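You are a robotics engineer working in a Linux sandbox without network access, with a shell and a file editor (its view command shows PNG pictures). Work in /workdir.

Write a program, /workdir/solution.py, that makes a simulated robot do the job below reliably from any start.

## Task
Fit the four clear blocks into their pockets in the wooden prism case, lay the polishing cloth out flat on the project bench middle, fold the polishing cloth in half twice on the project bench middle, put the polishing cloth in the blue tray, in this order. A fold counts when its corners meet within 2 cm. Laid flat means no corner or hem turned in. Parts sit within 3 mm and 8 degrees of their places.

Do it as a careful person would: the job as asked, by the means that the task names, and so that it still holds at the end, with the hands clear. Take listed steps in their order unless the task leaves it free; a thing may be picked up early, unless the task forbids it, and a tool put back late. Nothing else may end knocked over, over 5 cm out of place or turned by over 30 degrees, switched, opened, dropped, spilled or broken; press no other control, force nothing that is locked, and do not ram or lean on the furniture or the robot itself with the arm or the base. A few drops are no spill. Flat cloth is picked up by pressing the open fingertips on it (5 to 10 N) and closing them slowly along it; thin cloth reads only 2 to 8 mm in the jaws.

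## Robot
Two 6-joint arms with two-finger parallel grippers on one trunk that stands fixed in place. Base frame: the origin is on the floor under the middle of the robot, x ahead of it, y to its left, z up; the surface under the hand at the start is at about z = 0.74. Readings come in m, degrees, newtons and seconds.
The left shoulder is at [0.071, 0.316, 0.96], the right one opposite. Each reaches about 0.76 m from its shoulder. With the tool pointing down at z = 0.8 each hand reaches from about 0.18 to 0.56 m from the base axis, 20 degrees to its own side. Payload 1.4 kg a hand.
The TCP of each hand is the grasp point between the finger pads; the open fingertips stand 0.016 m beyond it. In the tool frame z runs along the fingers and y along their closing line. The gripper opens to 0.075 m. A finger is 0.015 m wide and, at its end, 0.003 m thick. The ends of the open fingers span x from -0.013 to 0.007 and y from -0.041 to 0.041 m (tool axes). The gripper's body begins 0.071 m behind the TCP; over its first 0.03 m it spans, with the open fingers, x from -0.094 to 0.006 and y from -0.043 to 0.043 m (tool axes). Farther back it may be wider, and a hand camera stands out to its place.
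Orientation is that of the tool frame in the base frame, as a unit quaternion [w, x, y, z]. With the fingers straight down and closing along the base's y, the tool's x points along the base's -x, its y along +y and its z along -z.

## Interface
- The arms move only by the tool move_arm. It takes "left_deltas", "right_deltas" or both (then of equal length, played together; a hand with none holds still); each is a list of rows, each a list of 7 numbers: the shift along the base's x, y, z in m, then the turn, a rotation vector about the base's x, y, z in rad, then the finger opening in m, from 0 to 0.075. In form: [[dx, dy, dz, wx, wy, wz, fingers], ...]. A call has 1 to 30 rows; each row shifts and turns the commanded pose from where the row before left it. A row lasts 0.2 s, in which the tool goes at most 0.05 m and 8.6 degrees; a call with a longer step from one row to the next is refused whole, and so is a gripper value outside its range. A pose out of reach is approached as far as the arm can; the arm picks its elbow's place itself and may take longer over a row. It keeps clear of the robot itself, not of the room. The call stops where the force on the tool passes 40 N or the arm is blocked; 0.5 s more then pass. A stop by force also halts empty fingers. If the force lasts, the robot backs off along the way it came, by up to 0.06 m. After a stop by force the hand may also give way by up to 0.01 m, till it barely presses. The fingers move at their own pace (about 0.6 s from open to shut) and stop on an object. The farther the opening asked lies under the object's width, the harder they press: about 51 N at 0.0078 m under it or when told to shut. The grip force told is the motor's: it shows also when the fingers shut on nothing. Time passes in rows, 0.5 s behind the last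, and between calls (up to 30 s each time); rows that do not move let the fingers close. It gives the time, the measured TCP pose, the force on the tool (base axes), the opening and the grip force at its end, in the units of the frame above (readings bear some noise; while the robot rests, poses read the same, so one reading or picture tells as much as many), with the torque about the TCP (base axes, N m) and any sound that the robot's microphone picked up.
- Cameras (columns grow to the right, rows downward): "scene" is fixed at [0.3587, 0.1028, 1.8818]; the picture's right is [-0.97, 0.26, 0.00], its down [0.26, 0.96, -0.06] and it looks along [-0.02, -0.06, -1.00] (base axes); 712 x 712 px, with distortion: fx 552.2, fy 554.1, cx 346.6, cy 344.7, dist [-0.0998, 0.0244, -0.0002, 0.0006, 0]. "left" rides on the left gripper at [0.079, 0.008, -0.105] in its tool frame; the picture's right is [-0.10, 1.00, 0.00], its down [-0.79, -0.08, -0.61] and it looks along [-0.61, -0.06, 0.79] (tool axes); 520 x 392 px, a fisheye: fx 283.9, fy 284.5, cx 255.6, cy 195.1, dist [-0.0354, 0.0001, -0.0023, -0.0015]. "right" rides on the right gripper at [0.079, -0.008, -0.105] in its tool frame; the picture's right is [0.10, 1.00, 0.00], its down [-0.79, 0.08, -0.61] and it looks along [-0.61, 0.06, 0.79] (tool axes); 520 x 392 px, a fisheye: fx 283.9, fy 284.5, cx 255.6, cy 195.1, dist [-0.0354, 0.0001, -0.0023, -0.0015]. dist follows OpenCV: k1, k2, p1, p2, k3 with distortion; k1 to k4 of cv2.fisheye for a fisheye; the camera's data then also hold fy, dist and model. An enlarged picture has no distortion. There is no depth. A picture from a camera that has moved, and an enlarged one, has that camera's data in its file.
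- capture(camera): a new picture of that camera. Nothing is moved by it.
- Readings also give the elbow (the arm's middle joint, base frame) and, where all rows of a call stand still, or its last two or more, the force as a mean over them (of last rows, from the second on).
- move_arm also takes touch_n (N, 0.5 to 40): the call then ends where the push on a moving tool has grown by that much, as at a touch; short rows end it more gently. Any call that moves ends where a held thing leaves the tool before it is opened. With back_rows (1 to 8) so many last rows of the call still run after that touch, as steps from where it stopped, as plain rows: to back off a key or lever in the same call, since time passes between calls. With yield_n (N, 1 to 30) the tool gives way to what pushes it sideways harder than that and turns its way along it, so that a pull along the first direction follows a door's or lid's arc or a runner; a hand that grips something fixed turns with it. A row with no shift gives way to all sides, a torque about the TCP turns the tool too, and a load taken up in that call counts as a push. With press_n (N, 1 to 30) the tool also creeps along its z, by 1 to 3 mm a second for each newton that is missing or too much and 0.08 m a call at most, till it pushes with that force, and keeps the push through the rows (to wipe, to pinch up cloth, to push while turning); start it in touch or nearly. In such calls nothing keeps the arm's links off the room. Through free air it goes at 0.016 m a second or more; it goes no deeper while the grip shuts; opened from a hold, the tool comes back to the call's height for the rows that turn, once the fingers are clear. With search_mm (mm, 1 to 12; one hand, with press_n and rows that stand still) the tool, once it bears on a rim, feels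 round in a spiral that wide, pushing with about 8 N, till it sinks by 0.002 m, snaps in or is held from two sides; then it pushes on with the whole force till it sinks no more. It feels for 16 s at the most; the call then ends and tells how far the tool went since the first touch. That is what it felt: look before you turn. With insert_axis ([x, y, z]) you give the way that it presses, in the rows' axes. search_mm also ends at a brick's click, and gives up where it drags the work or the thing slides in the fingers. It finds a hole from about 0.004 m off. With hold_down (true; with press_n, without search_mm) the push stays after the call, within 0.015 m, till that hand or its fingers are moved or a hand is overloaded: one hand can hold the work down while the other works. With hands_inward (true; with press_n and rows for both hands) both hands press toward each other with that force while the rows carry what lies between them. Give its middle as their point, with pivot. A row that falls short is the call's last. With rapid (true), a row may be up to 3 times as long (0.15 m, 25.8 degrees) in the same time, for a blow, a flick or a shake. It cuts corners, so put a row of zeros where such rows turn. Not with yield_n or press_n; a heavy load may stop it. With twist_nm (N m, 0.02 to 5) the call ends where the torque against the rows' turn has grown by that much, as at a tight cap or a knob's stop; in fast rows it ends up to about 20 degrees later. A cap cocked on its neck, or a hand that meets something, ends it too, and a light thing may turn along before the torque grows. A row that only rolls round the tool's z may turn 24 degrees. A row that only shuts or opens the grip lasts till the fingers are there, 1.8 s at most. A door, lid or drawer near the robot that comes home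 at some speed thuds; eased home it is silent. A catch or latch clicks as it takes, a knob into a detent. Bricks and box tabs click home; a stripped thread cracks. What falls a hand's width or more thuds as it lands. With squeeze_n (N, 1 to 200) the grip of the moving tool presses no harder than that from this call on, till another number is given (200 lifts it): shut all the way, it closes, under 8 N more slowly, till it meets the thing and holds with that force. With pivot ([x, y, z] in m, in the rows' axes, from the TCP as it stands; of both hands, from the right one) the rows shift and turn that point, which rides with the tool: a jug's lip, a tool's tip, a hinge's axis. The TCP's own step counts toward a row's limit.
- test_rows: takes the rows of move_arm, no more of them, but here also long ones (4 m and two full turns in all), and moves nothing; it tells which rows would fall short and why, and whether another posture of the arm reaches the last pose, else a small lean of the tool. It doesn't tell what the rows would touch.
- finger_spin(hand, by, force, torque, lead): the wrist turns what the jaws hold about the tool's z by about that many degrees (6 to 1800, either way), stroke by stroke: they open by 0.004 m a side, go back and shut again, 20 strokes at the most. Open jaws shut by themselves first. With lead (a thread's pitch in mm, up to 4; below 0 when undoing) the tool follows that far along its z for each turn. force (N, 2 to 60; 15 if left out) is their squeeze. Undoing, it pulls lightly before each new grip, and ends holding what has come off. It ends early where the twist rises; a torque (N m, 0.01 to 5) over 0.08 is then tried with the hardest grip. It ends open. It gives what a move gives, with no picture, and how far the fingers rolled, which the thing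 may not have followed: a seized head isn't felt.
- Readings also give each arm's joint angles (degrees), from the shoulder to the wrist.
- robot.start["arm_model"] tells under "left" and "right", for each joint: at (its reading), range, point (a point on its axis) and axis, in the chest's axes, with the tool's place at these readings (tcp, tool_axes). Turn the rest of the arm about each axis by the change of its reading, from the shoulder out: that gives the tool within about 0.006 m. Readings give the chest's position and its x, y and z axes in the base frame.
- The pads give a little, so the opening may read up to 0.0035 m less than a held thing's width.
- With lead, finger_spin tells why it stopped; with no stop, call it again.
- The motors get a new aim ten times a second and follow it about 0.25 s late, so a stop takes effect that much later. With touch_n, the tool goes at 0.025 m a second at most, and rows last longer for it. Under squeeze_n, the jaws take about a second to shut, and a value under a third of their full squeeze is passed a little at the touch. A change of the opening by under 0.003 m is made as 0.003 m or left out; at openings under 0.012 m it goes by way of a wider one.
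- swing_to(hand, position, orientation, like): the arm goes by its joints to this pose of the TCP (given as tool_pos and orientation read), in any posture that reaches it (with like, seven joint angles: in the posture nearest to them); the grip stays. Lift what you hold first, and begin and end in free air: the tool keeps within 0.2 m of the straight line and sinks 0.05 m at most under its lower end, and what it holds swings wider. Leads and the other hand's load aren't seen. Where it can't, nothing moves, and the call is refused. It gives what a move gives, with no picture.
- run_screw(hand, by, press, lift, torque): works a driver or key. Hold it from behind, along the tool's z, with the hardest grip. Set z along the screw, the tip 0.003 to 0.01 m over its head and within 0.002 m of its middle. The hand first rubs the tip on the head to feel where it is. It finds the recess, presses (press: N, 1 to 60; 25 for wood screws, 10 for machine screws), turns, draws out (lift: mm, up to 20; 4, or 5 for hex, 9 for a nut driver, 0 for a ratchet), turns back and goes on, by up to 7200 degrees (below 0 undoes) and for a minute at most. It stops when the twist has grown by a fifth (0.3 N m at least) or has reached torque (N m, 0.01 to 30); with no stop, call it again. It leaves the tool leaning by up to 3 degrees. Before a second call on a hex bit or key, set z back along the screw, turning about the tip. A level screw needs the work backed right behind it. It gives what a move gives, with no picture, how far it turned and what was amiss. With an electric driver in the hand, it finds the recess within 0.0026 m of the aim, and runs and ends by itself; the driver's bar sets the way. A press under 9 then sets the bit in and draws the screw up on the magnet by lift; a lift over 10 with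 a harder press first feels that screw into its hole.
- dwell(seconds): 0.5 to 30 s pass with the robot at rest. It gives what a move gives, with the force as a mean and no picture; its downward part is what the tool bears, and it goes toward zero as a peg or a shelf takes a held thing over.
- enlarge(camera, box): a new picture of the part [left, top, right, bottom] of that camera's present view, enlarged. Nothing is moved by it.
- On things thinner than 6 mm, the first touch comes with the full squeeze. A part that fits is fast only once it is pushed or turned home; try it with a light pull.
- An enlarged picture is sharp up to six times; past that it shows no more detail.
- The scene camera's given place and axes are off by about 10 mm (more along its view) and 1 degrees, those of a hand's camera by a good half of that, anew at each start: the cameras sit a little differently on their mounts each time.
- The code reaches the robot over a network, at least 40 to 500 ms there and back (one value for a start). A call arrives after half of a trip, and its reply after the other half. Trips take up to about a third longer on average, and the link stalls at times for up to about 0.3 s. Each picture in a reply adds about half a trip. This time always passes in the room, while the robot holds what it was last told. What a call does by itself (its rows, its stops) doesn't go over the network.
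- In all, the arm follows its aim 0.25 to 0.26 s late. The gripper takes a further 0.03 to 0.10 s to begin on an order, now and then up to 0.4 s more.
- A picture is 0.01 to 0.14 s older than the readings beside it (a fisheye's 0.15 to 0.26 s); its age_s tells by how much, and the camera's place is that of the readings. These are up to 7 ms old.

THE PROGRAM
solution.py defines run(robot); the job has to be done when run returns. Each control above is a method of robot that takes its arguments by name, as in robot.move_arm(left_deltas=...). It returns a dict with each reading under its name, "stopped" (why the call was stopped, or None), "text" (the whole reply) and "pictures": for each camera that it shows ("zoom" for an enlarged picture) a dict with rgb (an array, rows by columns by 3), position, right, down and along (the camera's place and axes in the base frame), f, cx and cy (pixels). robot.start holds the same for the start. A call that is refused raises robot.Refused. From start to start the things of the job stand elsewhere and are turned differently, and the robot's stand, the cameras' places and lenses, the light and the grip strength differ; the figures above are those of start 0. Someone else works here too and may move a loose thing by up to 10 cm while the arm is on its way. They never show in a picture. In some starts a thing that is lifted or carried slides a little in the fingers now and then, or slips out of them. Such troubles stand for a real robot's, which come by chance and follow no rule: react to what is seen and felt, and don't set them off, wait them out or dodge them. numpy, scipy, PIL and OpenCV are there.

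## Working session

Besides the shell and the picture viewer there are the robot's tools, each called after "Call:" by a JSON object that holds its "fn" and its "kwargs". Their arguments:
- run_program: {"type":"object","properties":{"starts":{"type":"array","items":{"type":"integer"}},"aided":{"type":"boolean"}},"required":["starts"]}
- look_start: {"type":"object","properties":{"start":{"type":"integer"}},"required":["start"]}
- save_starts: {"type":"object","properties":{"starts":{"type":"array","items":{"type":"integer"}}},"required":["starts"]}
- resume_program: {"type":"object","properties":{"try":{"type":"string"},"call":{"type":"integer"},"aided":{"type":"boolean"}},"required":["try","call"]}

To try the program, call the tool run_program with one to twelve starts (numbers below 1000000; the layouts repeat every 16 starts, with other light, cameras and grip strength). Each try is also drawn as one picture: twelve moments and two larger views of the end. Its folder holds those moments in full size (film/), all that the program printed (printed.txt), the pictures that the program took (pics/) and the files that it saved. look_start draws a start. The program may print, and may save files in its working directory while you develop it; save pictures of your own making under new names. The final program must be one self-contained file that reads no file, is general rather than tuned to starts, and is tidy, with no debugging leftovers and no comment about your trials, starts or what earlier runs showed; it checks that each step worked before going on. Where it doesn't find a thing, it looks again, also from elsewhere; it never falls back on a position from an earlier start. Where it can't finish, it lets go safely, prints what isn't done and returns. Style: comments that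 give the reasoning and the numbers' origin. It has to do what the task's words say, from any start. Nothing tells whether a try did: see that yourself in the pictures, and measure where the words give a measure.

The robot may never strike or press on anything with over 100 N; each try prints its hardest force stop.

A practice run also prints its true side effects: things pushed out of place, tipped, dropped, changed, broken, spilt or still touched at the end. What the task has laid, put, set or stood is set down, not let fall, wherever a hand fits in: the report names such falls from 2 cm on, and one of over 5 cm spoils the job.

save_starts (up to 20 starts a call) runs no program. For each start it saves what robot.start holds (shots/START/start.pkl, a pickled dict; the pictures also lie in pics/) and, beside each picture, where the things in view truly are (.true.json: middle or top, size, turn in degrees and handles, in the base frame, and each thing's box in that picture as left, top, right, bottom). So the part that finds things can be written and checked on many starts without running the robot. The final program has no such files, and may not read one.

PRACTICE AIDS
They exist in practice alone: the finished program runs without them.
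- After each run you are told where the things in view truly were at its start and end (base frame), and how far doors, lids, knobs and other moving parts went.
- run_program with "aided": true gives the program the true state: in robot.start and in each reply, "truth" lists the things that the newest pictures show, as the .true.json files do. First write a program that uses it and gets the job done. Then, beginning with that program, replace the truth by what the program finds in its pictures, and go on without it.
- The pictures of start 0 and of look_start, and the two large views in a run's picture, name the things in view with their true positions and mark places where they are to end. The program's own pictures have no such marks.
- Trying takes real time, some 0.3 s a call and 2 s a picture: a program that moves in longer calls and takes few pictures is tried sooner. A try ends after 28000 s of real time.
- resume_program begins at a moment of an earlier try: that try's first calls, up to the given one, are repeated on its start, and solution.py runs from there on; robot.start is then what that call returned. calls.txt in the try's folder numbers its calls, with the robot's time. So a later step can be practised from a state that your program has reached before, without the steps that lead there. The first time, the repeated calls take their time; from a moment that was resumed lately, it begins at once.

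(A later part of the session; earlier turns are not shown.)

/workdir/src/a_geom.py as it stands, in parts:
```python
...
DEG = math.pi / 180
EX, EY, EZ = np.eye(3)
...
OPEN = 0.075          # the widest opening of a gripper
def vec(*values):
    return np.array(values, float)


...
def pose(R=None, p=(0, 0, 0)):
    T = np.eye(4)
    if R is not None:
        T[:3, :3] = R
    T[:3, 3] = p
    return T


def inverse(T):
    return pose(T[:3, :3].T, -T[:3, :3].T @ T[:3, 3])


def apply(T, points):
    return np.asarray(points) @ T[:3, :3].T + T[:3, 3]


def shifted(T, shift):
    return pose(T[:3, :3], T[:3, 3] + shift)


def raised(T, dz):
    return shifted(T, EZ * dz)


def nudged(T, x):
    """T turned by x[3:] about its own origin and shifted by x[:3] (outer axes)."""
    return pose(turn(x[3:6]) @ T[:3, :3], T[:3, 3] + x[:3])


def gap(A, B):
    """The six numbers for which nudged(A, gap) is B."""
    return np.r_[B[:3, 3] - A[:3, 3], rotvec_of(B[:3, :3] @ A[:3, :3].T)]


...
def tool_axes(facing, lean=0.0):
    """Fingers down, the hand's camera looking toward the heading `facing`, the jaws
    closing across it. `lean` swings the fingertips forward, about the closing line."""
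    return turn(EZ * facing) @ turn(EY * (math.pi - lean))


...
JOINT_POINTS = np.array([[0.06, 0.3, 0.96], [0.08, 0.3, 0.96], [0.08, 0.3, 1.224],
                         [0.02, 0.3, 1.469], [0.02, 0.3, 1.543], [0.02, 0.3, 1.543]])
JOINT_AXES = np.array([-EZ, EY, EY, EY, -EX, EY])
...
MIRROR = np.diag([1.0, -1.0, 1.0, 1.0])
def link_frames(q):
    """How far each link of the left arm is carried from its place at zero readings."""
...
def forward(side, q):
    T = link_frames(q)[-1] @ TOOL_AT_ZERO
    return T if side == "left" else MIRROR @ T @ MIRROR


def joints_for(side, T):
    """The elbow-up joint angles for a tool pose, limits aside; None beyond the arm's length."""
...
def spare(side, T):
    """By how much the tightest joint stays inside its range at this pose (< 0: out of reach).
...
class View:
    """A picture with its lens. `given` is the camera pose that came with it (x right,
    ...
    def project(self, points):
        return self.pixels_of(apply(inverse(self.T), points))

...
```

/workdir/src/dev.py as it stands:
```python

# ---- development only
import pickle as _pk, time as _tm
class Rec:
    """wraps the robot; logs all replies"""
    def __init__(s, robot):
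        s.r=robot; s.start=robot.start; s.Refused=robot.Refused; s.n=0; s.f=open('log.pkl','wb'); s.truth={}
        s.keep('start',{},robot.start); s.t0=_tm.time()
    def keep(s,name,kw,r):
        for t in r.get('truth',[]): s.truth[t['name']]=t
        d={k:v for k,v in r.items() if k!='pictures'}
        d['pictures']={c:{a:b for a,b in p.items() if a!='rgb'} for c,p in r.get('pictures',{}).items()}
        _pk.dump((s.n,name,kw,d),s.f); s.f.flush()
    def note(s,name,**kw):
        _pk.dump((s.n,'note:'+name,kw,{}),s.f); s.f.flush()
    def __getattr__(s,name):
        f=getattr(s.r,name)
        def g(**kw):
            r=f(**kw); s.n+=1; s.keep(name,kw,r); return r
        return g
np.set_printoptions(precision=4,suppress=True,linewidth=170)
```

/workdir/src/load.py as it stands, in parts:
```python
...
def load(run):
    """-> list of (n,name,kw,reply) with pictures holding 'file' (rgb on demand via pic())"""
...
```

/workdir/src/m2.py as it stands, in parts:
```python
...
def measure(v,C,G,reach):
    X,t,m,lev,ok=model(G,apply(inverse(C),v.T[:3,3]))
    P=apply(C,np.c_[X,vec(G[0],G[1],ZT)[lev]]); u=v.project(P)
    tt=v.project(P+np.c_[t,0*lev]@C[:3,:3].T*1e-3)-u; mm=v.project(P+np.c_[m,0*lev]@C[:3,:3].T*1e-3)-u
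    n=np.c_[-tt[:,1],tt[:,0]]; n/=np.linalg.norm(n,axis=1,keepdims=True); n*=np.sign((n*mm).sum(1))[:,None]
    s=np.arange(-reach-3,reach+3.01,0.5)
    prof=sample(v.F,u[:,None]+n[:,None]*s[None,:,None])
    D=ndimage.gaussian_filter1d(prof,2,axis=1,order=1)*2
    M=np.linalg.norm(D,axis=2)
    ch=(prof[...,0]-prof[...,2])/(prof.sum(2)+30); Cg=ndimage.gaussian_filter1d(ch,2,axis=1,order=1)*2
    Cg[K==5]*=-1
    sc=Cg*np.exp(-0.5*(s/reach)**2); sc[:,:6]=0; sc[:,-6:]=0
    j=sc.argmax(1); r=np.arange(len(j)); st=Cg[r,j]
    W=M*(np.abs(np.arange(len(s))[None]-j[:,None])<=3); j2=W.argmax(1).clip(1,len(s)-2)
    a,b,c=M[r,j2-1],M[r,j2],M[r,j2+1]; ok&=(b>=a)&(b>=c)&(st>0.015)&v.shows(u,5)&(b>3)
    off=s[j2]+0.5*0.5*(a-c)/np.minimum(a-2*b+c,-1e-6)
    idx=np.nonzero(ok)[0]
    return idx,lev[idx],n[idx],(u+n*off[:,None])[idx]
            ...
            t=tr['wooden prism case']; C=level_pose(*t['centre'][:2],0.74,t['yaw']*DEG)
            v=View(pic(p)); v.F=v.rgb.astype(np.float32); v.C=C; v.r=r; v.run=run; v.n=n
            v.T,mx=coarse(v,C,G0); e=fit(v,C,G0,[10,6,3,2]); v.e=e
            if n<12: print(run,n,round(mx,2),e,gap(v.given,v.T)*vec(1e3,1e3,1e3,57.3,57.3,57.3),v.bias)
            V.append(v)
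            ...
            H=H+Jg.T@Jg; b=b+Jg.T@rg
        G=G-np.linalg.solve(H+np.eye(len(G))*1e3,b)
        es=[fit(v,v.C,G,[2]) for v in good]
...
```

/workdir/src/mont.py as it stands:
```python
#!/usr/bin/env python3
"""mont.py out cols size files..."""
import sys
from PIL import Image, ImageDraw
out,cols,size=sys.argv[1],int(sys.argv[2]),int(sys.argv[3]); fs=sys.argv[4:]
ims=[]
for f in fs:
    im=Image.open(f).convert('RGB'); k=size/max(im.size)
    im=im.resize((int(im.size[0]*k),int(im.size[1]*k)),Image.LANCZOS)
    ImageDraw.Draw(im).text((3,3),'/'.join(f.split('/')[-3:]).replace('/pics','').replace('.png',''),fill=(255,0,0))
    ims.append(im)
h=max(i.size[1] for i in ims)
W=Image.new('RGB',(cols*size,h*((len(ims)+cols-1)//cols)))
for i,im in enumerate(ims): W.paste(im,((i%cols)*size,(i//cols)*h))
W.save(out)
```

```bash
cd /workdir; sed -i 's/G=G-np.linalg.solve(H+np.eye(len(G))\*1e3,b)/reg=np.full(len(G),1e3); reg[15:17]=1e15; G=G-np.linalg.solve(H+np.diag(reg),b)/; s/if n<12: print/if 0: print/' src/m2.py; python3 src/m2.py | tail -2
cat > src/m3.py <<'EOF'
import sys,pickle
exec(open('src/a_geom.py').read())
np.set_printoptions(precision=2,suppress=True,linewidth=170)
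D=pickle.load(open('v/cal.pkl','rb'))
def rd(r,side):
    q=r[side+'_orientation']; return pose(Rotation.from_quat(q[1:]+q[:1]).as_matrix(), r[side+'_tool_pos'])
S=vec(1e3,1e3,1e3,57.3,57.3,57.3)
def torques(q):
    F=link_frames(q); coms=[(1,vec(.08,.3,1.09),1.2),(2,vec(.03,.3,1.35),1.0),(3,vec(-.01,.3,1.52),.45),(4,vec(.02,.29,1.543),.4),(5,vec(.03,.22,1.543),.6)]
    t=np.zeros(6)
    for j in range(6):
        p=apply(F[j],JOINT_POINTS[j]); a=F[j][:3,:3]@JOINT_AXES[j]
        for l,c,m in coms:
            if l>=j: t[j]+=a@np.cross(apply(F[l],c)-p,-EZ*9.81*m)
    return t
for run in sorted({d[0] for d in D}):
    d=[x for x in D if x[0]==run and x[6][0]<0.4 and x[6][1]>200]
    M=np.array([gap(pose(),inverse(rd(x[2],'left'))@x[3]) for x in d]); print(run,len(d),'mount sd',M.std(0)*S, M.mean(0)[:3]*1e3,M.mean(0)[3:]*100)
    mount=nudged(pose(),M.mean(0))
    Q=[joints_for('left',x[3]@inverse(mount)) for x in d]; TQ=[torques(q) for q in Q]; C=d[0][5]
    def res(x,mode):
        out=[]
        Cx=nudged(C,vec(x[0],x[1],0,0,0,x[2]))
        for q,tq,e in zip(Q,TQ,d):
            dq=x[3:9]+(x[15:21]*tq if mode>=1 else 0)+(x[21:27]*np.tanh(tq/0.1) if mode>=2 else 0)
            T=forward('left',q+dq)@nudged(pose(),x[27:33] if mode<0 else np.zeros(6))@mount@nudged(pose(),x[9:15])
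            g=gap(inverse(Cx)@T,inverse(C)@e[4])
            # error of the case point under the camera, and tilt
            out.append(np.r_[apply(inverse(C)@e[4]@inverse(T)@Cx,vec(0,0,.02))-vec(0,0,.02),g[3:]*0.1]*1e3)
        return np.array(out)
    for mode in (0,1,2):
        r=least_squares(lambda x:np.r_[res(x,mode).ravel(),x[:3]*1e3/0.5*0.3,x[3:]*10],np.zeros(27))
        R=res(r.x,mode); print(mode,'rms',R.std(0),'case',r.x[:3]*S[1:4],'dq',r.x[3:9]/DEG,'cam',r.x[9:15]*S,'\n   k',r.x[15:21]/DEG,'bl',r.x[21:27]/DEG)
    print(R[-7:])
EOF
python3 src/m3.py
```

```text
[  0.1662 414.6348] 0.16411973642031905
{'zfoam': 21.2, 'zfloor': 8.06, 'tx': -42.11, 'ty': 30.01, 'ts': 57.94, 'hx': 42.0, 'hy': 22.3, 'hr': 29.81, 'ox': -41.93, 'oy': -36.2, 'ol': 59.88, 'ow': 31.08, 'rx': 42.04, 'ry': -34.15, 'rr': 20.3, 'ix': 82.0, 'iy': 67.0, 'hc': 1.16}
runs/003_start1 39 mount sd [0.5  0.49 0.23 0.09 0.07 0.07] [  79.32    7.98 -104.6 ] [-49.61 -54.77 160.13]
0 rms [0.84 0.55 0.64 0.43 0.37 0.29] case [-3.75 -1.32 -0.03] dq [ 0.04 -0.67  1.02  0.52 -0.95 -1.24] cam [ 3.81  1.8  -2.32 -0.1  -0.4   1.23] 
   k [0. 0. 0. 0. 0. 0.] bl [0. 0. 0. 0. 0. 0.]
1 rms [0.82 0.49 0.6  0.35 0.33 0.27] case [-2.62 -0.45 -0.03] dq [ 0.05 -0.45 -0.16  0.84 -0.93 -1.24] cam [ 3.83  0.94 -1.39 -0.14 -0.37  1.25] 
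   k [-0.    0.    0.09  0.58 -0.06 -0.68] bl [0. 0. 0. 0. 0. 0.]
2 rms [0.8  0.49 0.6  0.3  0.31 0.25] case [-2.78 -0.47 -0.03] dq [ 0.05 -0.17  0.22  0.71 -0.93 -1.24] cam [ 3.92  1.3  -1.68 -0.12 -0.36  1.25] 
   k [-0.   -0.01 -0.    0.3   0.45 -0.07] bl [ 0.   -0.17  0.22  0.13 -0.09 -0.68]
[[ 0.83  0.16 -0.42  0.16 -0.02 -0.33]
 [ 1.14  0.63  0.01  0.22  0.09 -0.41]
 [ 0.68  0.4   0.08  0.28  0.26 -0.36]
 [-0.18 -0.69 -0.29  0.13  0.32  0.01]
 [-0.78 -0.65 -0.36  0.3   0.08 -0.01]
 [-0.52 -0.79 -0.34  0.22  0.17 -0.04]
 [-0.26 -0.49 -0.48  0.19  0.14 -0.09]]
runs/003_start14 38 mount sd [0.41 0.72 0.29 0.07 0.08 0.07] [  79.59    7.83 -104.58] [-49.71 -54.74 160.01]
0 rms [0.91 0.75 0.62 0.26 0.22 0.25] case [-3.75 -1.63 -0.01] dq [-0.21 -0.09  0.16  0.67 -0.7   0.45] cam [-6.11 -5.26 -3.41 -0.04  0.49 -0.13] 
   k [0. 0. 0. 0. 0. 0.] bl [0. 0. 0. 0. 0. 0.]
1 rms [0.93 0.7  0.56 0.22 0.2  0.25] case [-2.78 -0.93 -0.02] dq [-0.23 -0.03 -0.7   0.99 -0.72  0.43] cam [-6.08 -6.77 -1.85 -0.06  0.48 -0.13] 
   k [ 0.   -0.    0.05  0.67  0.63  0.4 ] bl [0. 0. 0. 0. 0. 0.]
2 rms [0.95 0.63 0.56 0.19 0.17 0.25] case [-2.7  -0.72 -0.02] dq [-0.24  0.04 -0.21  0.9  -0.72  0.42] cam [-6.05 -6.73 -1.91 -0.04  0.47 -0.12] 
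   k [-0.   -0.01 -0.01  0.49 -0.32  0.  ] bl [ 0.    0.04 -0.21  0.19  0.14 -0.03]
[[ 0.8  -0.11  0.06  0.08  0.01 -0.11]
 [ 1.16 -0.07  0.44  0.12  0.05 -0.09]
 [ 0.89 -0.01  0.3   0.11  0.03 -0.1 ]
 [-1.21 -0.89  0.27  0.13  0.07  0.31]
 [-0.68 -1.14  0.3   0.18 -0.03  0.28]
 [-0.8  -1.02  0.23  0.03  0.05  0.27]
 [-0.77 -0.89  0.51 -0.02  0.16  0.31]]
runs/003_start3 37 mount sd [0.53 0.58 0.27 0.07 0.08 0.06] [  79.18    7.54 -104.37] [-49.65 -54.73 160.17]
0 rms [0.81 0.65 0.69 0.29 0.17 0.22] case [-4.06 -0.75 -0.02] dq [ 0.6  -0.28  0.46  1.34  0.21 -1.66] cam [ 1.47 -2.19  6.33  0.35 -0.75  1.52] 
   k [0. 0. 0. 0. 0. 0.] bl [0. 0. 0. 0. 0. 0.]
1 rms [0.78 0.67 0.66 0.26 0.23 0.22] case [-2.66 -0.17 -0.02] dq [ 0.6   0.28  1.26  1.5   0.22 -1.66] cam [ 1.51 -2.25  6.37  0.38 -0.76  1.5 ] 
   k [ 0.   -0.02 -0.28  0.35 -0.62  1.03] bl [0. 0. 0. 0. 0. 0.]
2 rms [0.77 0.6  0.66 0.23 0.24 0.22] case [-2.31  0.07 -0.02] dq [ 0.58  0.2   0.49  1.22  0.21 -1.68] cam [ 1.52 -2.31  6.44  0.38 -0.77  1.51] 
   k [ 0.   -0.03 -0.26  0.18 -2.23  0.02] bl [0.   0.2  0.49 0.44 0.23 0.14]
[[ 0.4   0.21  0.05 -0.   -0.15  0.02]
 [ 1.7   0.77 -0.09 -0.08 -0.04 -0.25]
 [ 1.31  0.58  0.05 -0.02 -0.06 -0.15]
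 [-0.67 -0.34 -0.   -0.05 -0.02  0.17]
 [-0.22 -0.16 -0.04 -0.05 -0.07  0.2 ]
 [-0.38 -0.51  0.03 -0.08 -0.08  0.18]
 [-0.3  -0.36  0.16  0.03 -0.09  0.18]]
```

```bash
cd /workdir; sed -i 's/prof=sample(v.F,u\[:,None\]+n\[:,None\]\*s\[None,:,None\])/prof=sample(v.F,u[:,None]+n[:,None]*s[None,:,None]); lin=sample(v.L,u[:,None]+n[:,None]*s[None,:,None])/; s/D=ndimage.gaussian_filter1d(prof,2/D=ndimage.gaussian_filter1d(lin,2/; s/v.F=v.rgb.astype(np.float32);/v.F=v.rgb.astype(np.float32); v.L=255*(v.F\/255)**2.2;/; s/<=3); j2/<=5); j2/; s/(b>3)/(b>1.5)/; s/reg\[15:17\]=1e15;//' src/m2.py; python3 src/m2.py | tail -4; python3 src/m3.py | grep -v '^ \?\[' 
```

```text
[  0.1587 409.7895] 0.2312908927611926
[  0.155  408.9825] 0.21844076312569974
[  0.1443 408.5439] 0.2021463985978297
{'zfoam': 20.97, 'zfloor': 7.45, 'tx': -42.21, 'ty': 30.15, 'ts': 57.39, 'hx': 42.03, 'hy': 22.65, 'hr': 29.75, 'ox': -42.07, 'oy': -36.19, 'ol': 59.64, 'ow': 30.96, 'rx': 42.05, 'ry': -34.15, 'rr': 20.27, 'ix': 82.29, 'iy': 67.25, 'hc': 0.79}
runs/003_start1 39 mount sd [0.5  0.49 0.23 0.09 0.07 0.07] [  79.32    7.98 -104.6 ] [-49.61 -54.77 160.13]
0 rms [0.85 0.55 0.64 0.37 0.35 0.27] case [-3.68 -1.5  -0.02] dq [ 0.05 -0.54  0.94  0.53 -0.97 -1.23] cam [ 3.54  2.03 -2.86 -0.13 -0.34  1.26] 
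   k [0. 0. 0. 0. 0. 0.] bl [0. 0. 0. 0. 0. 0.]
1 rms [0.82 0.47 0.58 0.28 0.32 0.25] case [-2.68 -0.73 -0.02] dq [ 0.06 -0.48 -0.02  0.86 -0.96 -1.22] cam [ 3.56  1.   -1.76 -0.17 -0.31  1.28] 
   k [ 0.    0.01  0.05  0.63  0.03 -0.21] bl [0. 0. 0. 0. 0. 0.]
2 rms [0.8  0.48 0.57 0.25 0.3  0.24] case [-2.84 -0.75 -0.03] dq [ 0.06 -0.19  0.28  0.74 -0.95 -1.22] cam [ 3.65  1.34 -2.02 -0.15 -0.3   1.28] 
   k [-0.    0.   -0.04  0.37  0.6  -0.05] bl [-0.   -0.19  0.28  0.12 -0.1  -0.47]
runs/003_start14 37 mount sd [0.41 0.72 0.29 0.07 0.08 0.07] [  79.58    7.84 -104.58] [-49.7  -54.74 160.01]
0 rms [0.94 0.71 0.57 0.26 0.2  0.25] case [-3.71 -1.71 -0.01] dq [-0.23 -0.    0.16  0.62 -0.74  0.44] cam [-6.29 -4.9  -3.93 -0.03  0.52 -0.1 ] 
   k [0. 0. 0. 0. 0. 0.] bl [0. 0. 0. 0. 0. 0.]
1 rms [0.95 0.67 0.54 0.19 0.18 0.25] case [-2.77 -1.02 -0.01] dq [-0.24  0.12 -0.79  0.94 -0.75  0.43] cam [-6.24 -6.24 -2.54 -0.05  0.51 -0.1 ] 
   k [ 0.   -0.    0.07  0.62  0.51  0.51] bl [0. 0. 0. 0. 0. 0.]
2 rms [0.96 0.6  0.55 0.16 0.16 0.25] case [-2.69 -0.82 -0.02] dq [-0.26  0.1  -0.29  0.85 -0.76  0.42] cam [-6.22 -6.23 -2.58 -0.04  0.5  -0.09] 
   k [-0.   -0.01  0.02  0.44 -0.55  0.02] bl [ 0.    0.1  -0.29  0.18  0.15  0.06]
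runs/003_start3 37 mount sd [0.53 0.58 0.27 0.07 0.08 0.06] [  79.18    7.54 -104.37] [-49.65 -54.73 160.17]
0 rms [0.81 0.65 0.71 0.31 0.16 0.23] case [-4.14 -0.67 -0.02] dq [ 0.58 -0.23  0.46  1.31  0.2  -1.67] cam [ 1.5  -2.02  5.99  0.36 -0.75  1.52] 
   k [0. 0. 0. 0. 0. 0.] bl [0. 0. 0. 0. 0. 0.]
1 rms [0.78 0.66 0.67 0.29 0.24 0.23] case [-2.7  -0.07 -0.02] dq [ 0.58  0.35  1.37  1.49  0.21 -1.67] cam [ 1.54 -2.12  6.07  0.39 -0.77  1.51] 
   k [-0.   -0.02 -0.31  0.36 -0.59  0.75] bl [0. 0. 0. 0. 0. 0.]
2 rms [0.77 0.6  0.67 0.24 0.25 0.23] case [-2.36  0.16 -0.03] dq [ 0.56  0.24  0.55  1.21  0.2  -1.68] cam [ 1.55 -2.17  6.12  0.39 -0.78  1.52] 
   k [ 0.   -0.03 -0.29  0.19 -2.1   0.01] bl [-0.    0.24  0.55  0.44  0.22 -0.  ]
numpy/_core/fromnumeric.py:3860: RuntimeWarning: Mean of empty slice.
  return _methods._mean(a, axis=axis, dtype=dtype,
numpy/_core/_methods.py:144: RuntimeWarning: invalid value encountered in scalar divide
  ret = ret.dtype.type(ret / rcount)
```

```bash
cd /workdir; cat > src/b_motion.py <<'EOF'


# ---------------------------------------------------------------------------
# Moving the arms
# ---------------------------------------------------------------------------

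class Trouble(Exception):
    """A step that cannot be finished."""


# Where a hand's camera sits on the left tool, from the robot's description.
CAMERA_AXES = np.array([[-0.0975, 0.9952, 0.0], [-0.7869, -0.0771, -0.6122], [-0.6093, -0.0597, 0.7907]])
CAMERA_MOUNT = pose(Rotation.from_matrix(CAMERA_AXES.T).as_matrix(), (0.0793, 0.0077, -0.1046))
# Friction leaves each joint short of its command by about this much, either way.
STICKING = vec(0.27, 0.75, 0.65, 0.5, 0.38, 0.38) * DEG


class Hand:
    """One arm: what it reads, what it was told, and how its readings differ from the truth."""

    def __init__(self, side, readings):
        self.side = side
        self.sign = 1 if side == "left" else -1
        self.shoulder = JOINT_POINTS[0] * vec(1, self.sign, 1)
        flip = np.diag([-1.0, 1, 1, 1])
        self.drawn_mount = CAMERA_MOUNT if side == "left" else MIRROR @ CAMERA_MOUNT @ flip
        self.mount = self.drawn_mount
        self.offsets = np.zeros(6)
        self.grip = OPEN
        self.read(readings)
        self.command = self.reading

    def read(self, reply):
        w, x, y, z = reply[self.side + "_orientation"]
        self.reading = pose(Rotation.from_quat([x, y, z, w]).as_matrix(), reply[self.side + "_tool_pos"])
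        self.opening = reply[self.side + "_opening"]
        self.force = np.array(reply.get(self.side + "_mean force", reply[self.side + "_force"]), float)

    def corrected(self, T, way=1):
        """The true tool pose for a reading; with way = -1 the reading for a true pose."""
        q = joints_for(self.side, T)
        return T if q is None else forward(self.side, q + way * self.offsets)

    @property
    def at(self):
        return self.corrected(self.reading)

    @property
    def aim(self):
        return self.corrected(self.command)


def between(A, B, share):
    return nudged(A, gap(A, B) * share)


def rows_needed(A, B, speed):
    """Rows last 0.2 s and may hold 0.05 m and 8.6 degrees; a tenth is left for corrections."""
    step = gap(A, B)
    return max(1, math.ceil(max(np.linalg.norm(step[:3]) / min(0.2 * speed, 0.044),
                                np.linalg.norm(step[3:]) / (7.5 * DEG)) - 1e-6))


def line(A, B, speed=0.2, rows=None):
    rows = rows or rows_needed(A, B, speed)
    return [between(A, B, (i + 1) / rows) for i in range(rows)]


def sweep(side, A, B, speed=0.2):
    """A way from A to B that turns the wrist as the joints allow. The TCP goes straight where
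    that is in reach, else along the joints' own arc, but never lower than the straight line."""
    qa, qb = joints_for(side, A), joints_for(side, B)
    if qa is None or qb is None:
        return line(A, B, speed)
    rows = rows_needed(A, B, speed)
    while True:
        shares = np.arange(1, rows + 1) / rows
        arc = [forward(side, qa + (qb - qa) * s) for s in shares]
        straight = [pose(T[:3, :3], A[:3, 3] + (B[:3, 3] - A[:3, 3]) * s) for T, s in zip(arc, shares)]
        if min(spare(side, T) for T in straight) >= min(0, spare(side, A), spare(side, B)) - 1e-6:
            way = straight
        else:
            way = [raised(T, max(0, S[2, 3] - T[2, 3])) for T, S in zip(arc, straight)]
        if all(rows_needed(P, Q, speed) == 1 for P, Q in zip([A] + way, way)) or rows > 150:
            return way
        rows += 1


class Rig:
    """The robot, moved and seen in true base coordinates as far as they are known."""

    def __init__(self, robot):
        self.robot = robot
        self.left, self.right = Hand("left", robot.start), Hand("right", robot.start)
        self.hands = (self.left, self.right)
        self.scene = View(robot.start["pictures"]["scene"])

    def note(self, reply):
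        for hand in self.hands:
            hand.read(reply)
        return reply

    def play(self, ways, grips=None, **options):
        """Moves hands through lists of true poses, one a row. `grips` gives a hand one opening,
        or one for each row. Returns why the move was stopped, or None."""
        count = max(len(way) for way in ways.values())
        rows = {}
        for hand, way in ways.items():
            way = list(way) + [way[-1]] * (count - len(way))
            grip = np.broadcast_to((grips or {}).get(hand, hand.grip), count)
            rows[hand] = [(hand.corrected(T, -1), float(np.clip(g, 0, OPEN))) for T, g in zip(way, grip)]
        for first in range(0, count, 30):
            deltas = {}
            for hand in ways:
                steps = []
                for T, grip in rows[hand][first:first + 30]:
                    step = gap(hand.command, T)
                    step *= min(1, 0.0495 / (np.linalg.norm(step[:3]) + 1e-9), 0.148 / (np.linalg.norm(step[3:]) + 1e-9))
                    hand.command, hand.grip = nudged(hand.command, step), grip
                    steps.append([round(float(v), 6) for v in step] + [grip])
                deltas[hand.side + "_deltas"] = steps
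            reply = self.note(self.robot.move_arm(**deltas, **options))
            if reply["stopped"] or "press_n" in options:
                for hand in ways:
                    hand.command = hand.reading
            if reply["stopped"]:
                return reply["stopped"]
        return None

    def move(self, hand, *poses, speed=0.2, grip=None, **options):
        """Straight moves through the poses."""
        way, last = [], hand.aim
        for T in poses:
            way += line(last, T, speed)
            last = T
        return self.play({hand: way}, None if grip is None else {hand: grip}, **options)

    def set_grip(self, hand, opening, rows=1, **options):
        return self.play({hand: [hand.aim] * rows}, {hand: np.linspace(hand.grip, opening, rows + 1)[1:]}, **options)
EOF
cat >> src/dev.py <<'EOF'
_LOG=[None]
def log(*a):
    if _LOG[0] is None: _LOG[0]=open('log.txt','w')
    print(*a,file=_LOG[0]); _LOG[0].flush()
S6=vec(1e3,1e3,1e3,57.3,57.3,57.3)
def szoom(rig,c,half):
    u=rig.scene.project(vec(*c)); k=half*rig.scene.f[0]/np.linalg.norm(rig.scene.T[:3,3]-vec(*c))
    return rig.robot.enlarge(camera='scene',box=[int(v) for v in np.clip(np.r_[u-k,u+k],0,711)])
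EOF
cat > src/e2.py <<'EOF'
def run(robot):
    robot=Rec(robot); rig=Rig(robot); L,R=rig.hands
    def st(tag,h=L):
        log(robot.n,tag,'at',h.reading[:3,3],'err',gap(h.command,h.reading)*S6,'F',h.force,'open',h.opening)
    def look(tag):
        szoom(rig,(c0[0]+0.03,c0[1]+0.02,0.76),0.3); t=robot.truth['polishing cloth']; log(robot.n,tag,t['own_corners'],t['lies_open'],t['top_z'])
    t=robot.truth['polishing cloth']; c0=np.array(t['centre']); C=np.array(t['own_corners'])
    rig.play({R:sweep('right',R.aim,pose(tool_axes(1.2,0.9),(c0[0]-0.05,c0[1]-0.3,0.9))),L:sweep('left',L.aim,pose(tool_axes(0),(c0[0]-0.1,c0[1]+0.2,0.9)))})
    look('start')
    # touch test on the bare bench
    A=pose(tool_axes(0),(c0[0]+0.1,c0[1]+0.17,0.79))
    rig.move(L,raised(A,0.1),A,grip=0.03); st('above')
    log(rig.move(L,raised(A,-0.06),speed=0.02,touch_n=3)); st('touch')
    rig.move(L,raised(L.aim,0.03)); st('up')
    log(rig.move(L,raised(L.aim,-0.025))); st('down')
    log(rig.play({L:[L.aim]*10},press_n=7)); st('press')
    log(rig.play({L:[L.aim]*10},{L:np.linspace(0.03,0,10)},press_n=7)); st('press shut')
    rig.move(L,raised(L.aim,0.03)); st('up')
    rig.move(L,raised(L.aim,0.1),grip=0.04); st('up')
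    # top corner: pinch from above
    p=C[3]+vec(0.012,-0.005,0)
    A=pose(tool_axes(-0.3),(p[0],p[1],0.85))
    rig.move(L,A,grip=0.03); robot.capture(camera='left')
    rig.move(L,raised(A,-0.85+0.775),speed=0.08); robot.capture(camera='left'); st('at corner')
    rig.set_grip(L,0,6); st('shut'); robot.capture(camera='left')
    for z in (0.87,0.97):
        rig.move(L,pose(tool_axes(-0.3),(p[0],p[1],z)),speed=0.12); look('lift'); robot.capture(camera='right')
    rig.move(L,pose(tool_axes(-0.3,0.8),(p[0]+0.05,p[1],1.07)),speed=0.12); look('lift'); robot.capture(camera='right')
    rig.move(L,pose(tool_axes(-0.3,1.0),(p[0]+0.05,p[1],1.2)),speed=0.12); look('lift'); robot.capture(camera='right');robot.capture(camera='left'); st('hang')
    log(_tm.time()-robot.t0)
    rig.move(L,pose(tool_axes(-0.3,1.0),(p[0]+0.25,p[1],1.1)),pose(tool_axes(-0.3,0.3),(p[0]-0.05,p[1]+0.05,0.85)),pose(tool_axes(-0.3,0),(p[0]-0.08,p[1]+0.1,0.78)),speed=0.12); look('laid'); robot.capture(camera='right')
    rig.set_grip(L,0.04); rig.move(L,shifted(L.aim,vec(-0.02,0.05,0.1)),shifted(L.aim,vec(-0.02,0.25,0.15))); look('free')
    log(_tm.time()-robot.t0)
EOF
cat src/a_geom.py src/b_motion.py src/dev.py src/e2.py > solution.py; python3 -c "
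from solution import *
import pickle
st=pickle.load(open('shots/3/start.pkl','rb'))
for s in ['left','right']:
    h=Hand(s,st); print(gap(h.reading@h.mount,View(st['pictures'][s]).given)*S6)"
```

```text
[ 0.9411 -0.0589 -0.1436  0.0514 -0.021  -0.0236]
[ 0.6486 -0.7698  0.3028 -0.0183  0.0042 -0.0103]
```

Call:
{"fn": "run_program", "kwargs": {"starts": [2], "aided": true}}

```text
start 2: the program ran to its end; ended at 61 s after 36 calls; force stops 0; side effects: none; picture: runs/004_start2/film.png
truly, at the start (base frame, m): wooden prism case middle [0.528, 0.671, 0.75], turned -106.0 degrees; triangular prism middle [0.285, 0.493, 0.765], turned -63.0 degrees; half-round block middle [0.293, 0.572, 0.765], turned 27.0 degrees; oblong block middle [0.346, 0.498, 0.765], turned -91.0 degrees; round block middle [0.369, 0.593, 0.765], turned 111.0 degrees; polishing cloth middle [0.396, 0.213, 0.764], its own corners [[0.385, 0.33, 0.741], [0.427, 0.251, 0.741], [0.385, 0.068, 0.741], [0.361, 0.266, 0.776]], 17% lying open; project bench middle top [0.44, 0.258, 0.74], turned -90.0 degrees; cloth tray top [0.411, -0.144, 0.744], turned -91.0 degrees; prism board middle [0.303, 0.538, 0.746], turned -83.0 degrees; blue tray middle [0.411, -0.144, 0.752], turned -91.0 degrees
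truly, at the end (base frame, m): wooden prism case middle [0.528, 0.671, 0.75], turned -106.0 degrees; triangular prism middle [0.285, 0.493, 0.765], turned -63.0 degrees; half-round block middle [0.293, 0.572, 0.765], turned 27.0 degrees; oblong block middle [0.346, 0.498, 0.765], turned -91.0 degrees; round block middle [0.369, 0.593, 0.765], turned 111.0 degrees; polishing cloth middle [0.416, 0.305, 0.75], its own corners [[0.296, 0.281, 0.741], [0.606, 0.331, 0.746], [0.572, 0.243, 0.741], [0.261, 0.349, 0.741]], 38% lying open; project bench middle top [0.44, 0.258, 0.74], turned -90.0 degrees; cloth tray top [0.411, -0.144, 0.744], turned -91.0 degrees; prism board middle [0.303, 0.538, 0.746], turned -83.0 degrees; blue tray middle [0.411, -0.144, 0.752], turned -91.0 degrees
```

```bash
cd /workdir; r=$(ls -d runs/* | tail -1); cat $r/log.txt | cut -c1-220; src/mont.py v/a.png 5 380 $(ls $r/pics/*.png | tail -n +4)
```

```text
2 start [[0.385, 0.33, 0.741], [0.427, 0.251, 0.741], [0.385, 0.068, 0.741], [0.361, 0.266, 0.776]] 0.17 0.815
3 above at [0.4981 0.3827 0.7977] err [ 2.1    -0.3     7.7    -0.1146 -0.8022 -0.2292] F [0.2 0.7 0.6] open 0.0295
stopped in row 13 (left hand): the force on the tool changed by as much as was asked; the commanded pose now lies on the row's line, as far along as the tool got
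4 touch at [0.4979 0.3829 0.7557] err [0. 0. 0. 0. 0. 0.] F [0.5 0.7 0.8] open 0.0295
5 up at [0.4891 0.3815 0.7743] err [ -8.8     -1.4    -11.4     -0.3394   2.178   -0.0042] F [ 0.7  1.3 -0.1] open 0.0295
None
6 down at [0.5011 0.3838 0.7702] err [ 3.2     0.9     9.5     0.1134 -0.5732  0.0013] F [-0.1 -0.4 -0.3] open 0.0295
None
7 press at [0.4988 0.3833 0.7546] err [0. 0. 0. 0. 0. 0.] F [-0.44 -0.37  3.47] open 0.0295
None
8 press shut at [0.5007 0.3839 0.7546] err [0. 0. 0. 0. 0. 0.] F [ 0.41 -0.36  7.44] open 0.0
9 up at [0.4921 0.3818 0.7579] err [ -8.6     -2.1    -26.7     -0.4555   2.0634   0.1137] F [ 0.5 -0.1 -0.7] open 0.0
10 up at [0.4915 0.3811 0.8534] err [ -9.2     -2.8    -31.2     -0.5694   2.4074   0.1131] F [-2.  -0.2  0.6] open 0.04
14 at corner at [0.373  0.2578 0.7598] err [  0.      -3.2    -15.2     -0.2544   0.6181   0.3936] F [-1.   0.2  2.8] open 0.0299
15 shut at [0.3721 0.2581 0.7587] err [ -0.9     -2.9    -16.3     -0.141    0.601    0.3936] F [-0.07 -0.01  2.78] open 0.0022
18 lift [[0.352, 0.33, 0.741], [0.431, 0.253, 0.742], [0.384, 0.064, 0.741], [0.348, 0.266, 0.823]] 0.18 0.834
21 lift [[0.314, 0.256, 0.816], [0.431, 0.255, 0.742], [0.386, 0.066, 0.741], [0.349, 0.266, 0.922]] 0.17 0.934
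24 lift [[0.431, 0.236, 0.919], [0.496, 0.274, 0.744], [0.501, 0.288, 0.753], [0.415, 0.259, 1.017]] 0.11 1.045
27 lift [[0.428, 0.228, 1.052], [0.484, 0.277, 0.858], [0.51, 0.276, 0.889], [0.421, 0.256, 1.147]] 0.11 1.18
29 hang at [0.418  0.2574 1.1742] err [ -5.      -3.6    -25.8      0.7347   1.36    -0.0824] F [-1.   0.4 -2. ] open 0.0022
138.37209939956665
32 laid [[0.305, 0.27, 0.741], [0.606, 0.331, 0.747], [0.573, 0.242, 0.741], [0.271, 0.358, 0.742]] 0.36 0.78
36 free [[0.296, 0.281, 0.741], [0.606, 0.331, 0.746], [0.572, 0.243, 0.741], [0.261, 0.349, 0.741]] 0.38 0.78
183.55800199508667
```

View /workdir/v/a.png

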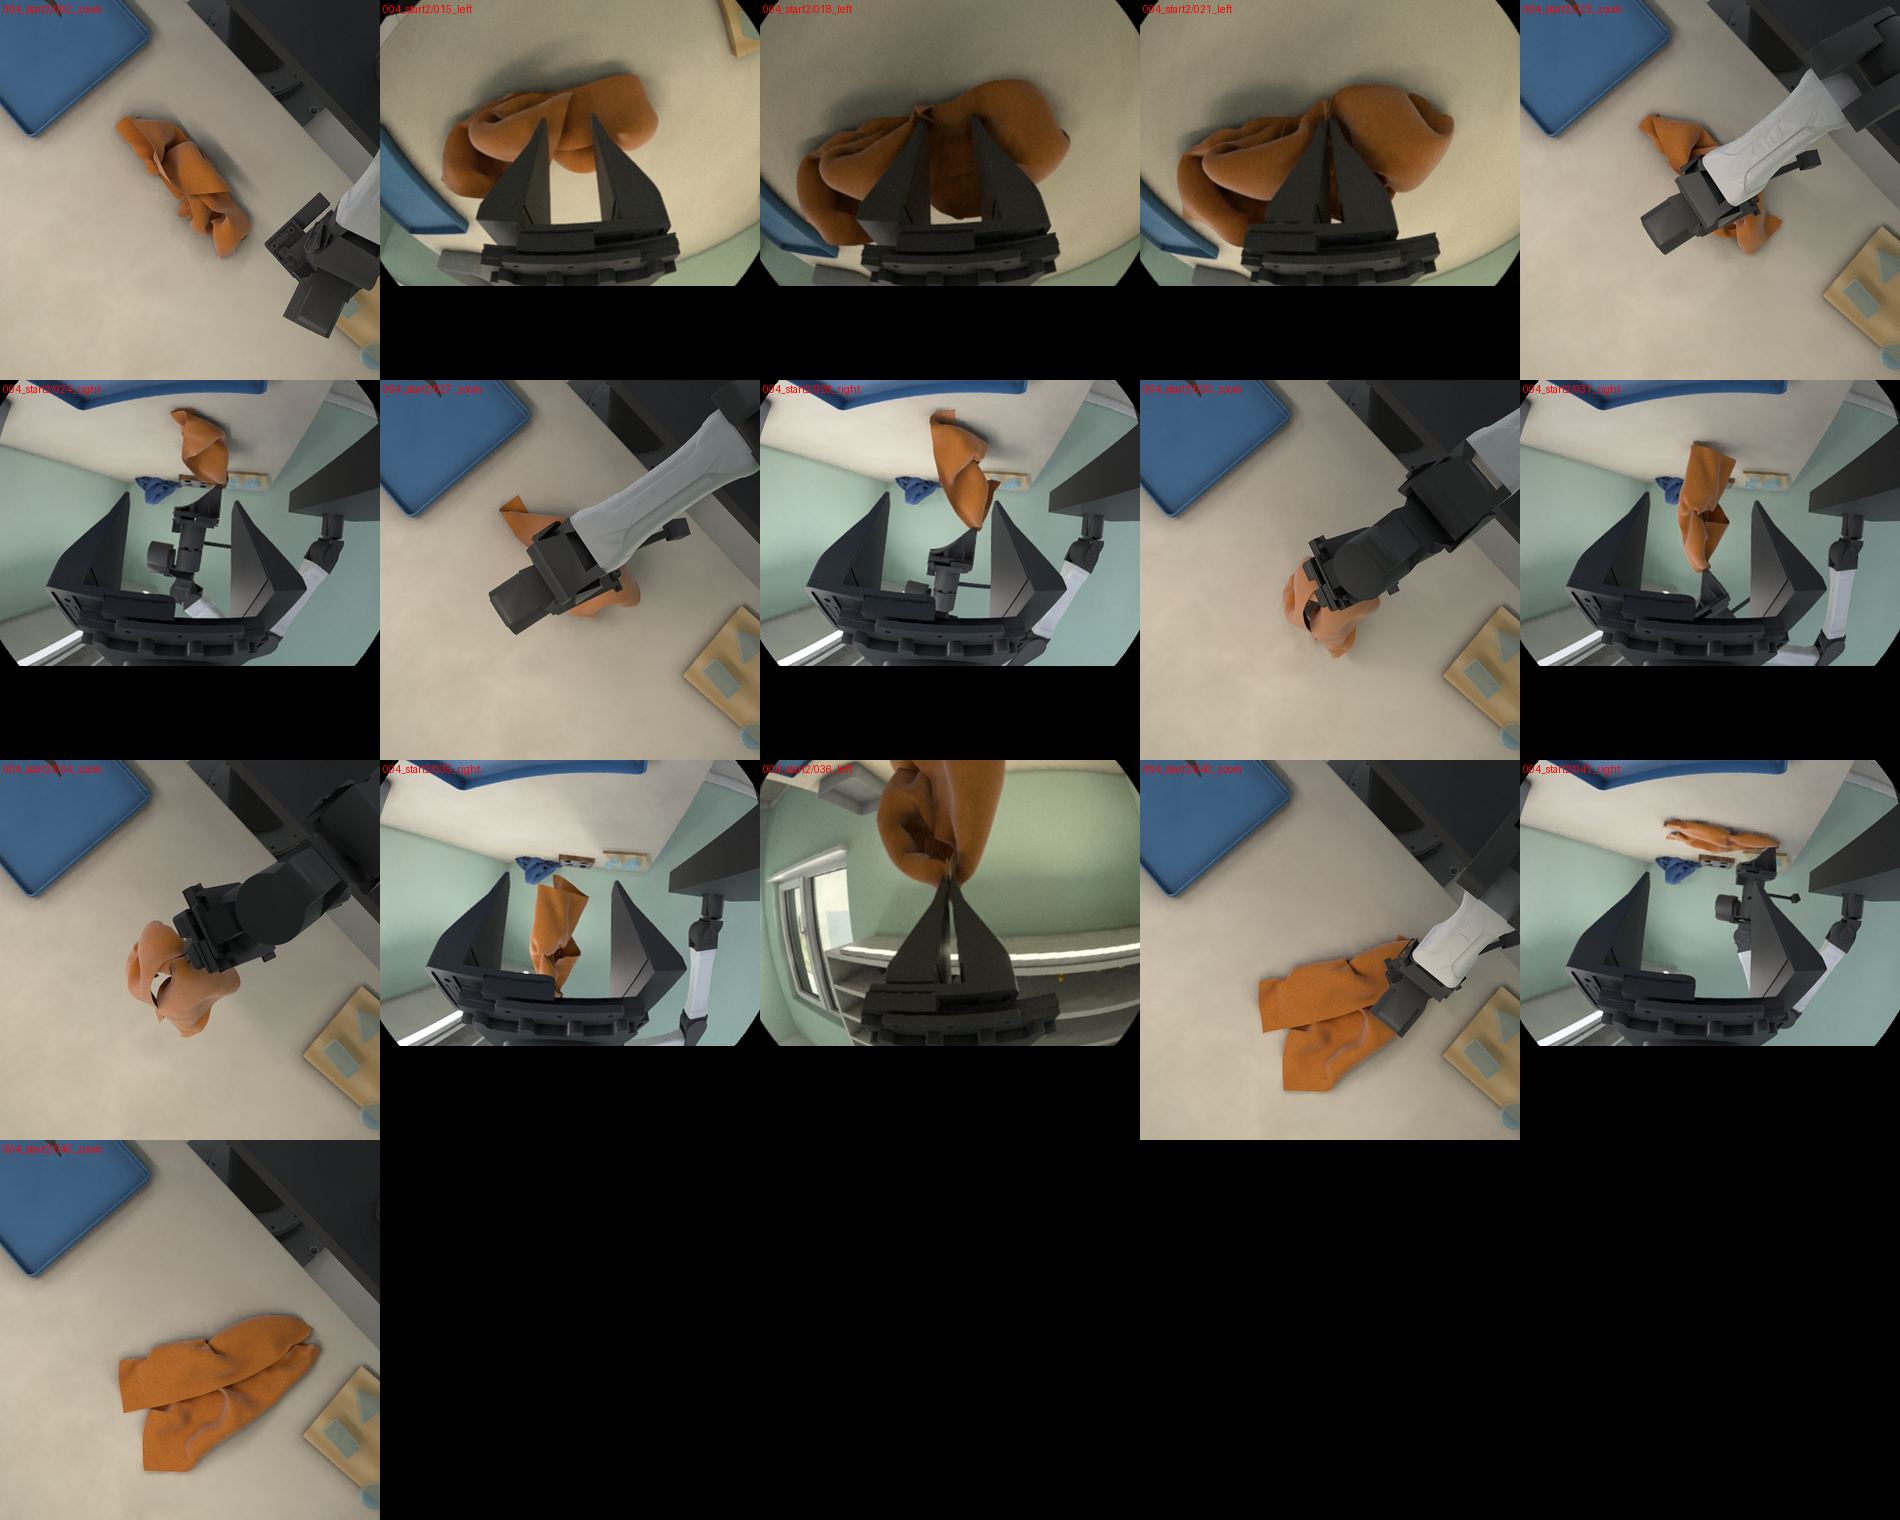

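```bash
cd /workdir
cat > src/m4.py <<'EOF'
import sys; sys.path.insert(0,'src')
exec(open('src/a_geom.py').read()); from load import *
np.set_printoptions(precision=2,suppress=True,linewidth=170)
exec(open('src/m3.py').read().split("S=vec")[1].split('for run in')[0].split('\n',1)[1])
def rd(r,side):
    q=r[side+'_orientation']; return pose(Rotation.from_quat(q[1:]+q[:1]).as_matrix(), r[side+'_tool_pos'])
for run in ['runs/003_start1','runs/003_start3','runs/003_start14']:
    L=load(run); cmd=rd(L[0][3],'left'); rows=[]
    for n,name,kw,r in L:
        if name=='move_arm' and 'left_deltas' in kw:
            q0=joints_for('left',cmd)
            for d in kw['left_deltas']: cmd=nudged(cmd,np.array(d[:6]))
            q1=joints_for('left',cmd); qm=joints_for('left',rd(r,'left'))
            rows.append((q1-q0,qm-q1,torques(q1)))
    mv,e,tq=map(np.array,zip(*rows)); print(run)
    for j in range(6):
        m=np.abs(mv[:,j])>3*DEG; s=np.sign(mv[m,j]); t=tq[m,j]
        A=np.c_[-s,np.ones(m.sum()),-s*(np.abs(t)-np.abs(t).mean()),t-t.mean()]
        if j in(0,4,5): A=A[:,:2]
        x=np.linalg.lstsq(A,e[m,j]/DEG,rcond=None)[0]; print('  J',j+1,m.sum(),x,'rms',(A@x-e[m,j]/DEG).std().round(2),'tq',np.abs(t).mean().round(1),np.abs(t).std().round(1))
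EOF
python3 src/m4.py
```

```text
runs/003_start1
  J 1 27 [ 0.15 -0.05] rms 0.11 tq 0.0 0.0
  J 2 29 [ 0.86  0.02  0.02 -0.07] rms 0.3 tq 10.1 1.4
  J 3 27 [0.63 0.3  1.4  1.38] rms 0.51 tq 5.0 0.1
  J 4 29 [ 0.41 -0.27  0.47 -0.33] rms 0.4 tq 0.3 0.3
  J 5 27 [ 0.39 -0.02] rms 0.12 tq 0.1 0.1
  J 6 29 [ 0.4  -0.08] rms 0.17 tq 0.0 0.0
runs/003_start3
  J 1 28 [ 0.13 -0.03] rms 0.19 tq 0.0 0.0
  J 2 29 [ 0.81  0.09  0.02 -0.03] rms 0.25 tq 9.4 1.4
  J 3 30 [ 0.57  0.09 -0.41 -0.19] rms 0.42 tq 5.0 0.2
  J 4 29 [ 0.32 -0.03  0.01  0.55] rms 0.24 tq 0.4 0.3
  J 5 28 [0.43 0.04] rms 0.15 tq 0.1 0.1
  J 6 27 [0.28 0.04] rms 0.24 tq 0.0 0.0
runs/003_start14
  J 1 25 [ 0.17 -0.  ] rms 0.09 tq 0.0 0.0
  J 2 27 [ 0.84  0.02  0.07 -0.02] rms 0.2 tq 9.6 1.5
  J 3 28 [ 0.64  0.23  0.04 -0.16] rms 0.37 tq 5.0 0.2
  J 4 28 [ 0.33 -0.05 -0.55  0.55] rms 0.23 tq 0.3 0.3
  J 5 29 [ 0.44 -0.02] rms 0.13 tq 0.1 0.1
  J 6 29 [ 0.4  -0.03] rms 0.1 tq 0.0 0.0
```

```bash
cd /workdir; cat > src/m5.py <<'EOF'
import sys,pickle; sys.path.insert(0,'src'); from load import *
exec(open('src/m3.py').read().split('for run in')[0])
for run in sorted({d[0] for d in D}):
    d=[x for x in D if x[0]==run and x[6][0]<0.4 and x[6][1]>200]
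    L=load(run); H={}; s=np.zeros(6); last=None; cmd=rd(L[0][3],'left')
    for n,name,kw,r in L:
        if 'left_tool_pos' in r:
            q=joints_for('left',rd(r,'left'))
            if last is not None: s=np.clip(s+(q-last)/(0.12*DEG),-1,1)
            last=q
        H[n]=s.copy()
    M=np.array([gap(pose(),inverse(rd(x[2],'left'))@x[3]) for x in d]); mount=nudged(pose(),M.mean(0))
    TQ=[torques(joints_for('left',rd(x[2],'left'))) for x in d]; C=d[0][5]; print(run)
    for src in ('cam','read'):
      Q=[joints_for('left',x[3]@inverse(mount) if src=='cam' else rd(x[2],'left')) for x in d]
      def res(x,mode):
        out=[]
        Cx=nudged(C,vec(x[0],x[1],0,0,0,x[2]))
        for q,tq,e in zip(Q,TQ,d):
            dq=x[3:9]+(x[15:21]*H[e[1]] if mode>=1 else 0)+(x[21:27]*tq if mode>=2 else 0)
            T=forward('left',q+dq)@mount@nudged(pose(),x[9:15])
            g=gap(inverse(Cx)@T,inverse(C)@e[4])
            out.append(np.r_[apply(inverse(C)@e[4]@inverse(T)@Cx,vec(0,0,.02))-vec(0,0,.02),g[3:]*0.1]*1e3)
        return np.array(out)
      for mode in (1,2):
        r=least_squares(lambda x:np.r_[res(x,mode).ravel(),x[:3]*1e3/0.5*0.03,x[3:]*10],np.zeros(27))
        R=res(r.x,mode); print(src,mode,'rms',R.std(0),'case',r.x[:3]*S[1:4],'dq',r.x[3:9]/DEG,'bl',r.x[15:21]/DEG,'k',r.x[21:27]/DEG)
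EOF
python3 src/m5.py
```

```text
runs/003_start1
cam 1 rms [0.35 0.51 0.47 0.29 0.26 0.2 ] case [-4.89  1.19 -0.11] dq [-0.3  -0.13  0.52  0.66 -0.99 -1.44] bl [-0.14 -0.06 -0.01 -0.04 -0.06 -0.04] k [0. 0. 0. 0. 0. 0.]
cam 2 rms [0.34 0.41 0.42 0.26 0.21 0.17] case [-4.78  1.41 -0.11] dq [-0.31 -0.56 -0.17  0.88 -0.99 -1.45] bl [-0.13 -0.06 -0.   -0.03 -0.04 -0.04] k [ 0.    0.03  0.09  0.5   0.69 -0.47]
read 1 rms [0.42 0.51 0.47 0.31 0.29 0.23] case [-3.86  1.32 -0.09] dq [-0.27 -0.08  0.51  0.56 -1.05 -1.42] bl [-0.13 -0.06  0.01 -0.03 -0.05 -0.05] k [0. 0. 0. 0. 0. 0.]
read 2 rms [0.39 0.38 0.43 0.28 0.24 0.21] case [-3.92  1.41 -0.1 ] dq [-0.28 -0.7  -0.11  0.79 -1.05 -1.43] bl [-0.12 -0.06  0.02 -0.02 -0.02 -0.04] k [ 0.    0.04  0.09  0.56  0.9  -0.33]
runs/003_start14
cam 1 rms [0.38 0.52 0.48 0.23 0.17 0.16] case [-3.74 -0.86 -0.04] dq [-0.32  0.26 -0.05  0.61 -0.77  0.39] bl [-0.15 -0.05  0.    0.   -0.07 -0.  ] k [0. 0. 0. 0. 0. 0.]
cam 2 rms [0.36 0.46 0.46 0.19 0.17 0.14] case [-3.93 -1.24 -0.03] dq [-0.3  -0.35 -0.68  0.8  -0.79  0.4 ] bl [-0.15 -0.05  0.01  0.01 -0.05 -0.01] k [0.   0.03 0.12 0.43 1.13 0.94]
read 1 rms [0.43 0.54 0.46 0.24 0.18 0.17] case [-3.74  0.18 -0.06] dq [-0.38  0.22  0.08  0.48 -0.73  0.35] bl [-0.15 -0.03  0.03  0.01 -0.07 -0.02] k [0. 0. 0. 0. 0. 0.]
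read 2 rms [0.41 0.51 0.43 0.18 0.18 0.15] case [-3.47  0.36 -0.06] dq [-0.39 -0.01 -0.57  0.7  -0.75  0.34] bl [-0.15 -0.03  0.03  0.01 -0.06 -0.03] k [0.   0.01 0.08 0.44 0.79 0.84]
runs/003_start3
cam 1 rms [0.38 0.53 0.6  0.28 0.14 0.15] case [-4.3   0.98 -0.05] dq [ 0.39  0.1   0.25  1.26  0.24 -1.78] bl [-0.16 -0.06 -0.02 -0.   -0.1  -0.03] k [0. 0. 0. 0. 0. 0.]
cam 2 rms [0.37 0.53 0.57 0.28 0.17 0.14] case [-4.59  0.83 -0.05] dq [ 0.42 -0.27  1.16  1.36  0.27 -1.76] bl [-0.15 -0.06 -0.02 -0.   -0.09 -0.03] k [-0.    0.02 -0.19  0.3   0.47  0.56]
read 1 rms [0.3  0.39 0.42 0.29 0.15 0.14] case [-5.5   0.88 -0.06] dq [ 0.38  0.03  0.43  1.15  0.25 -1.79] bl [-0.14 -0.06  0.   -0.   -0.08 -0.03] k [0. 0. 0. 0. 0. 0.]
read 2 rms [0.29 0.38 0.4  0.27 0.17 0.14] case [-5.41  0.93 -0.06] dq [ 0.38 -0.16  0.3   1.28  0.26 -1.78] bl [-0.14 -0.06 -0.   -0.01 -0.07 -0.04] k [-0.    0.01 -0.    0.3   0.61  0.81]
```

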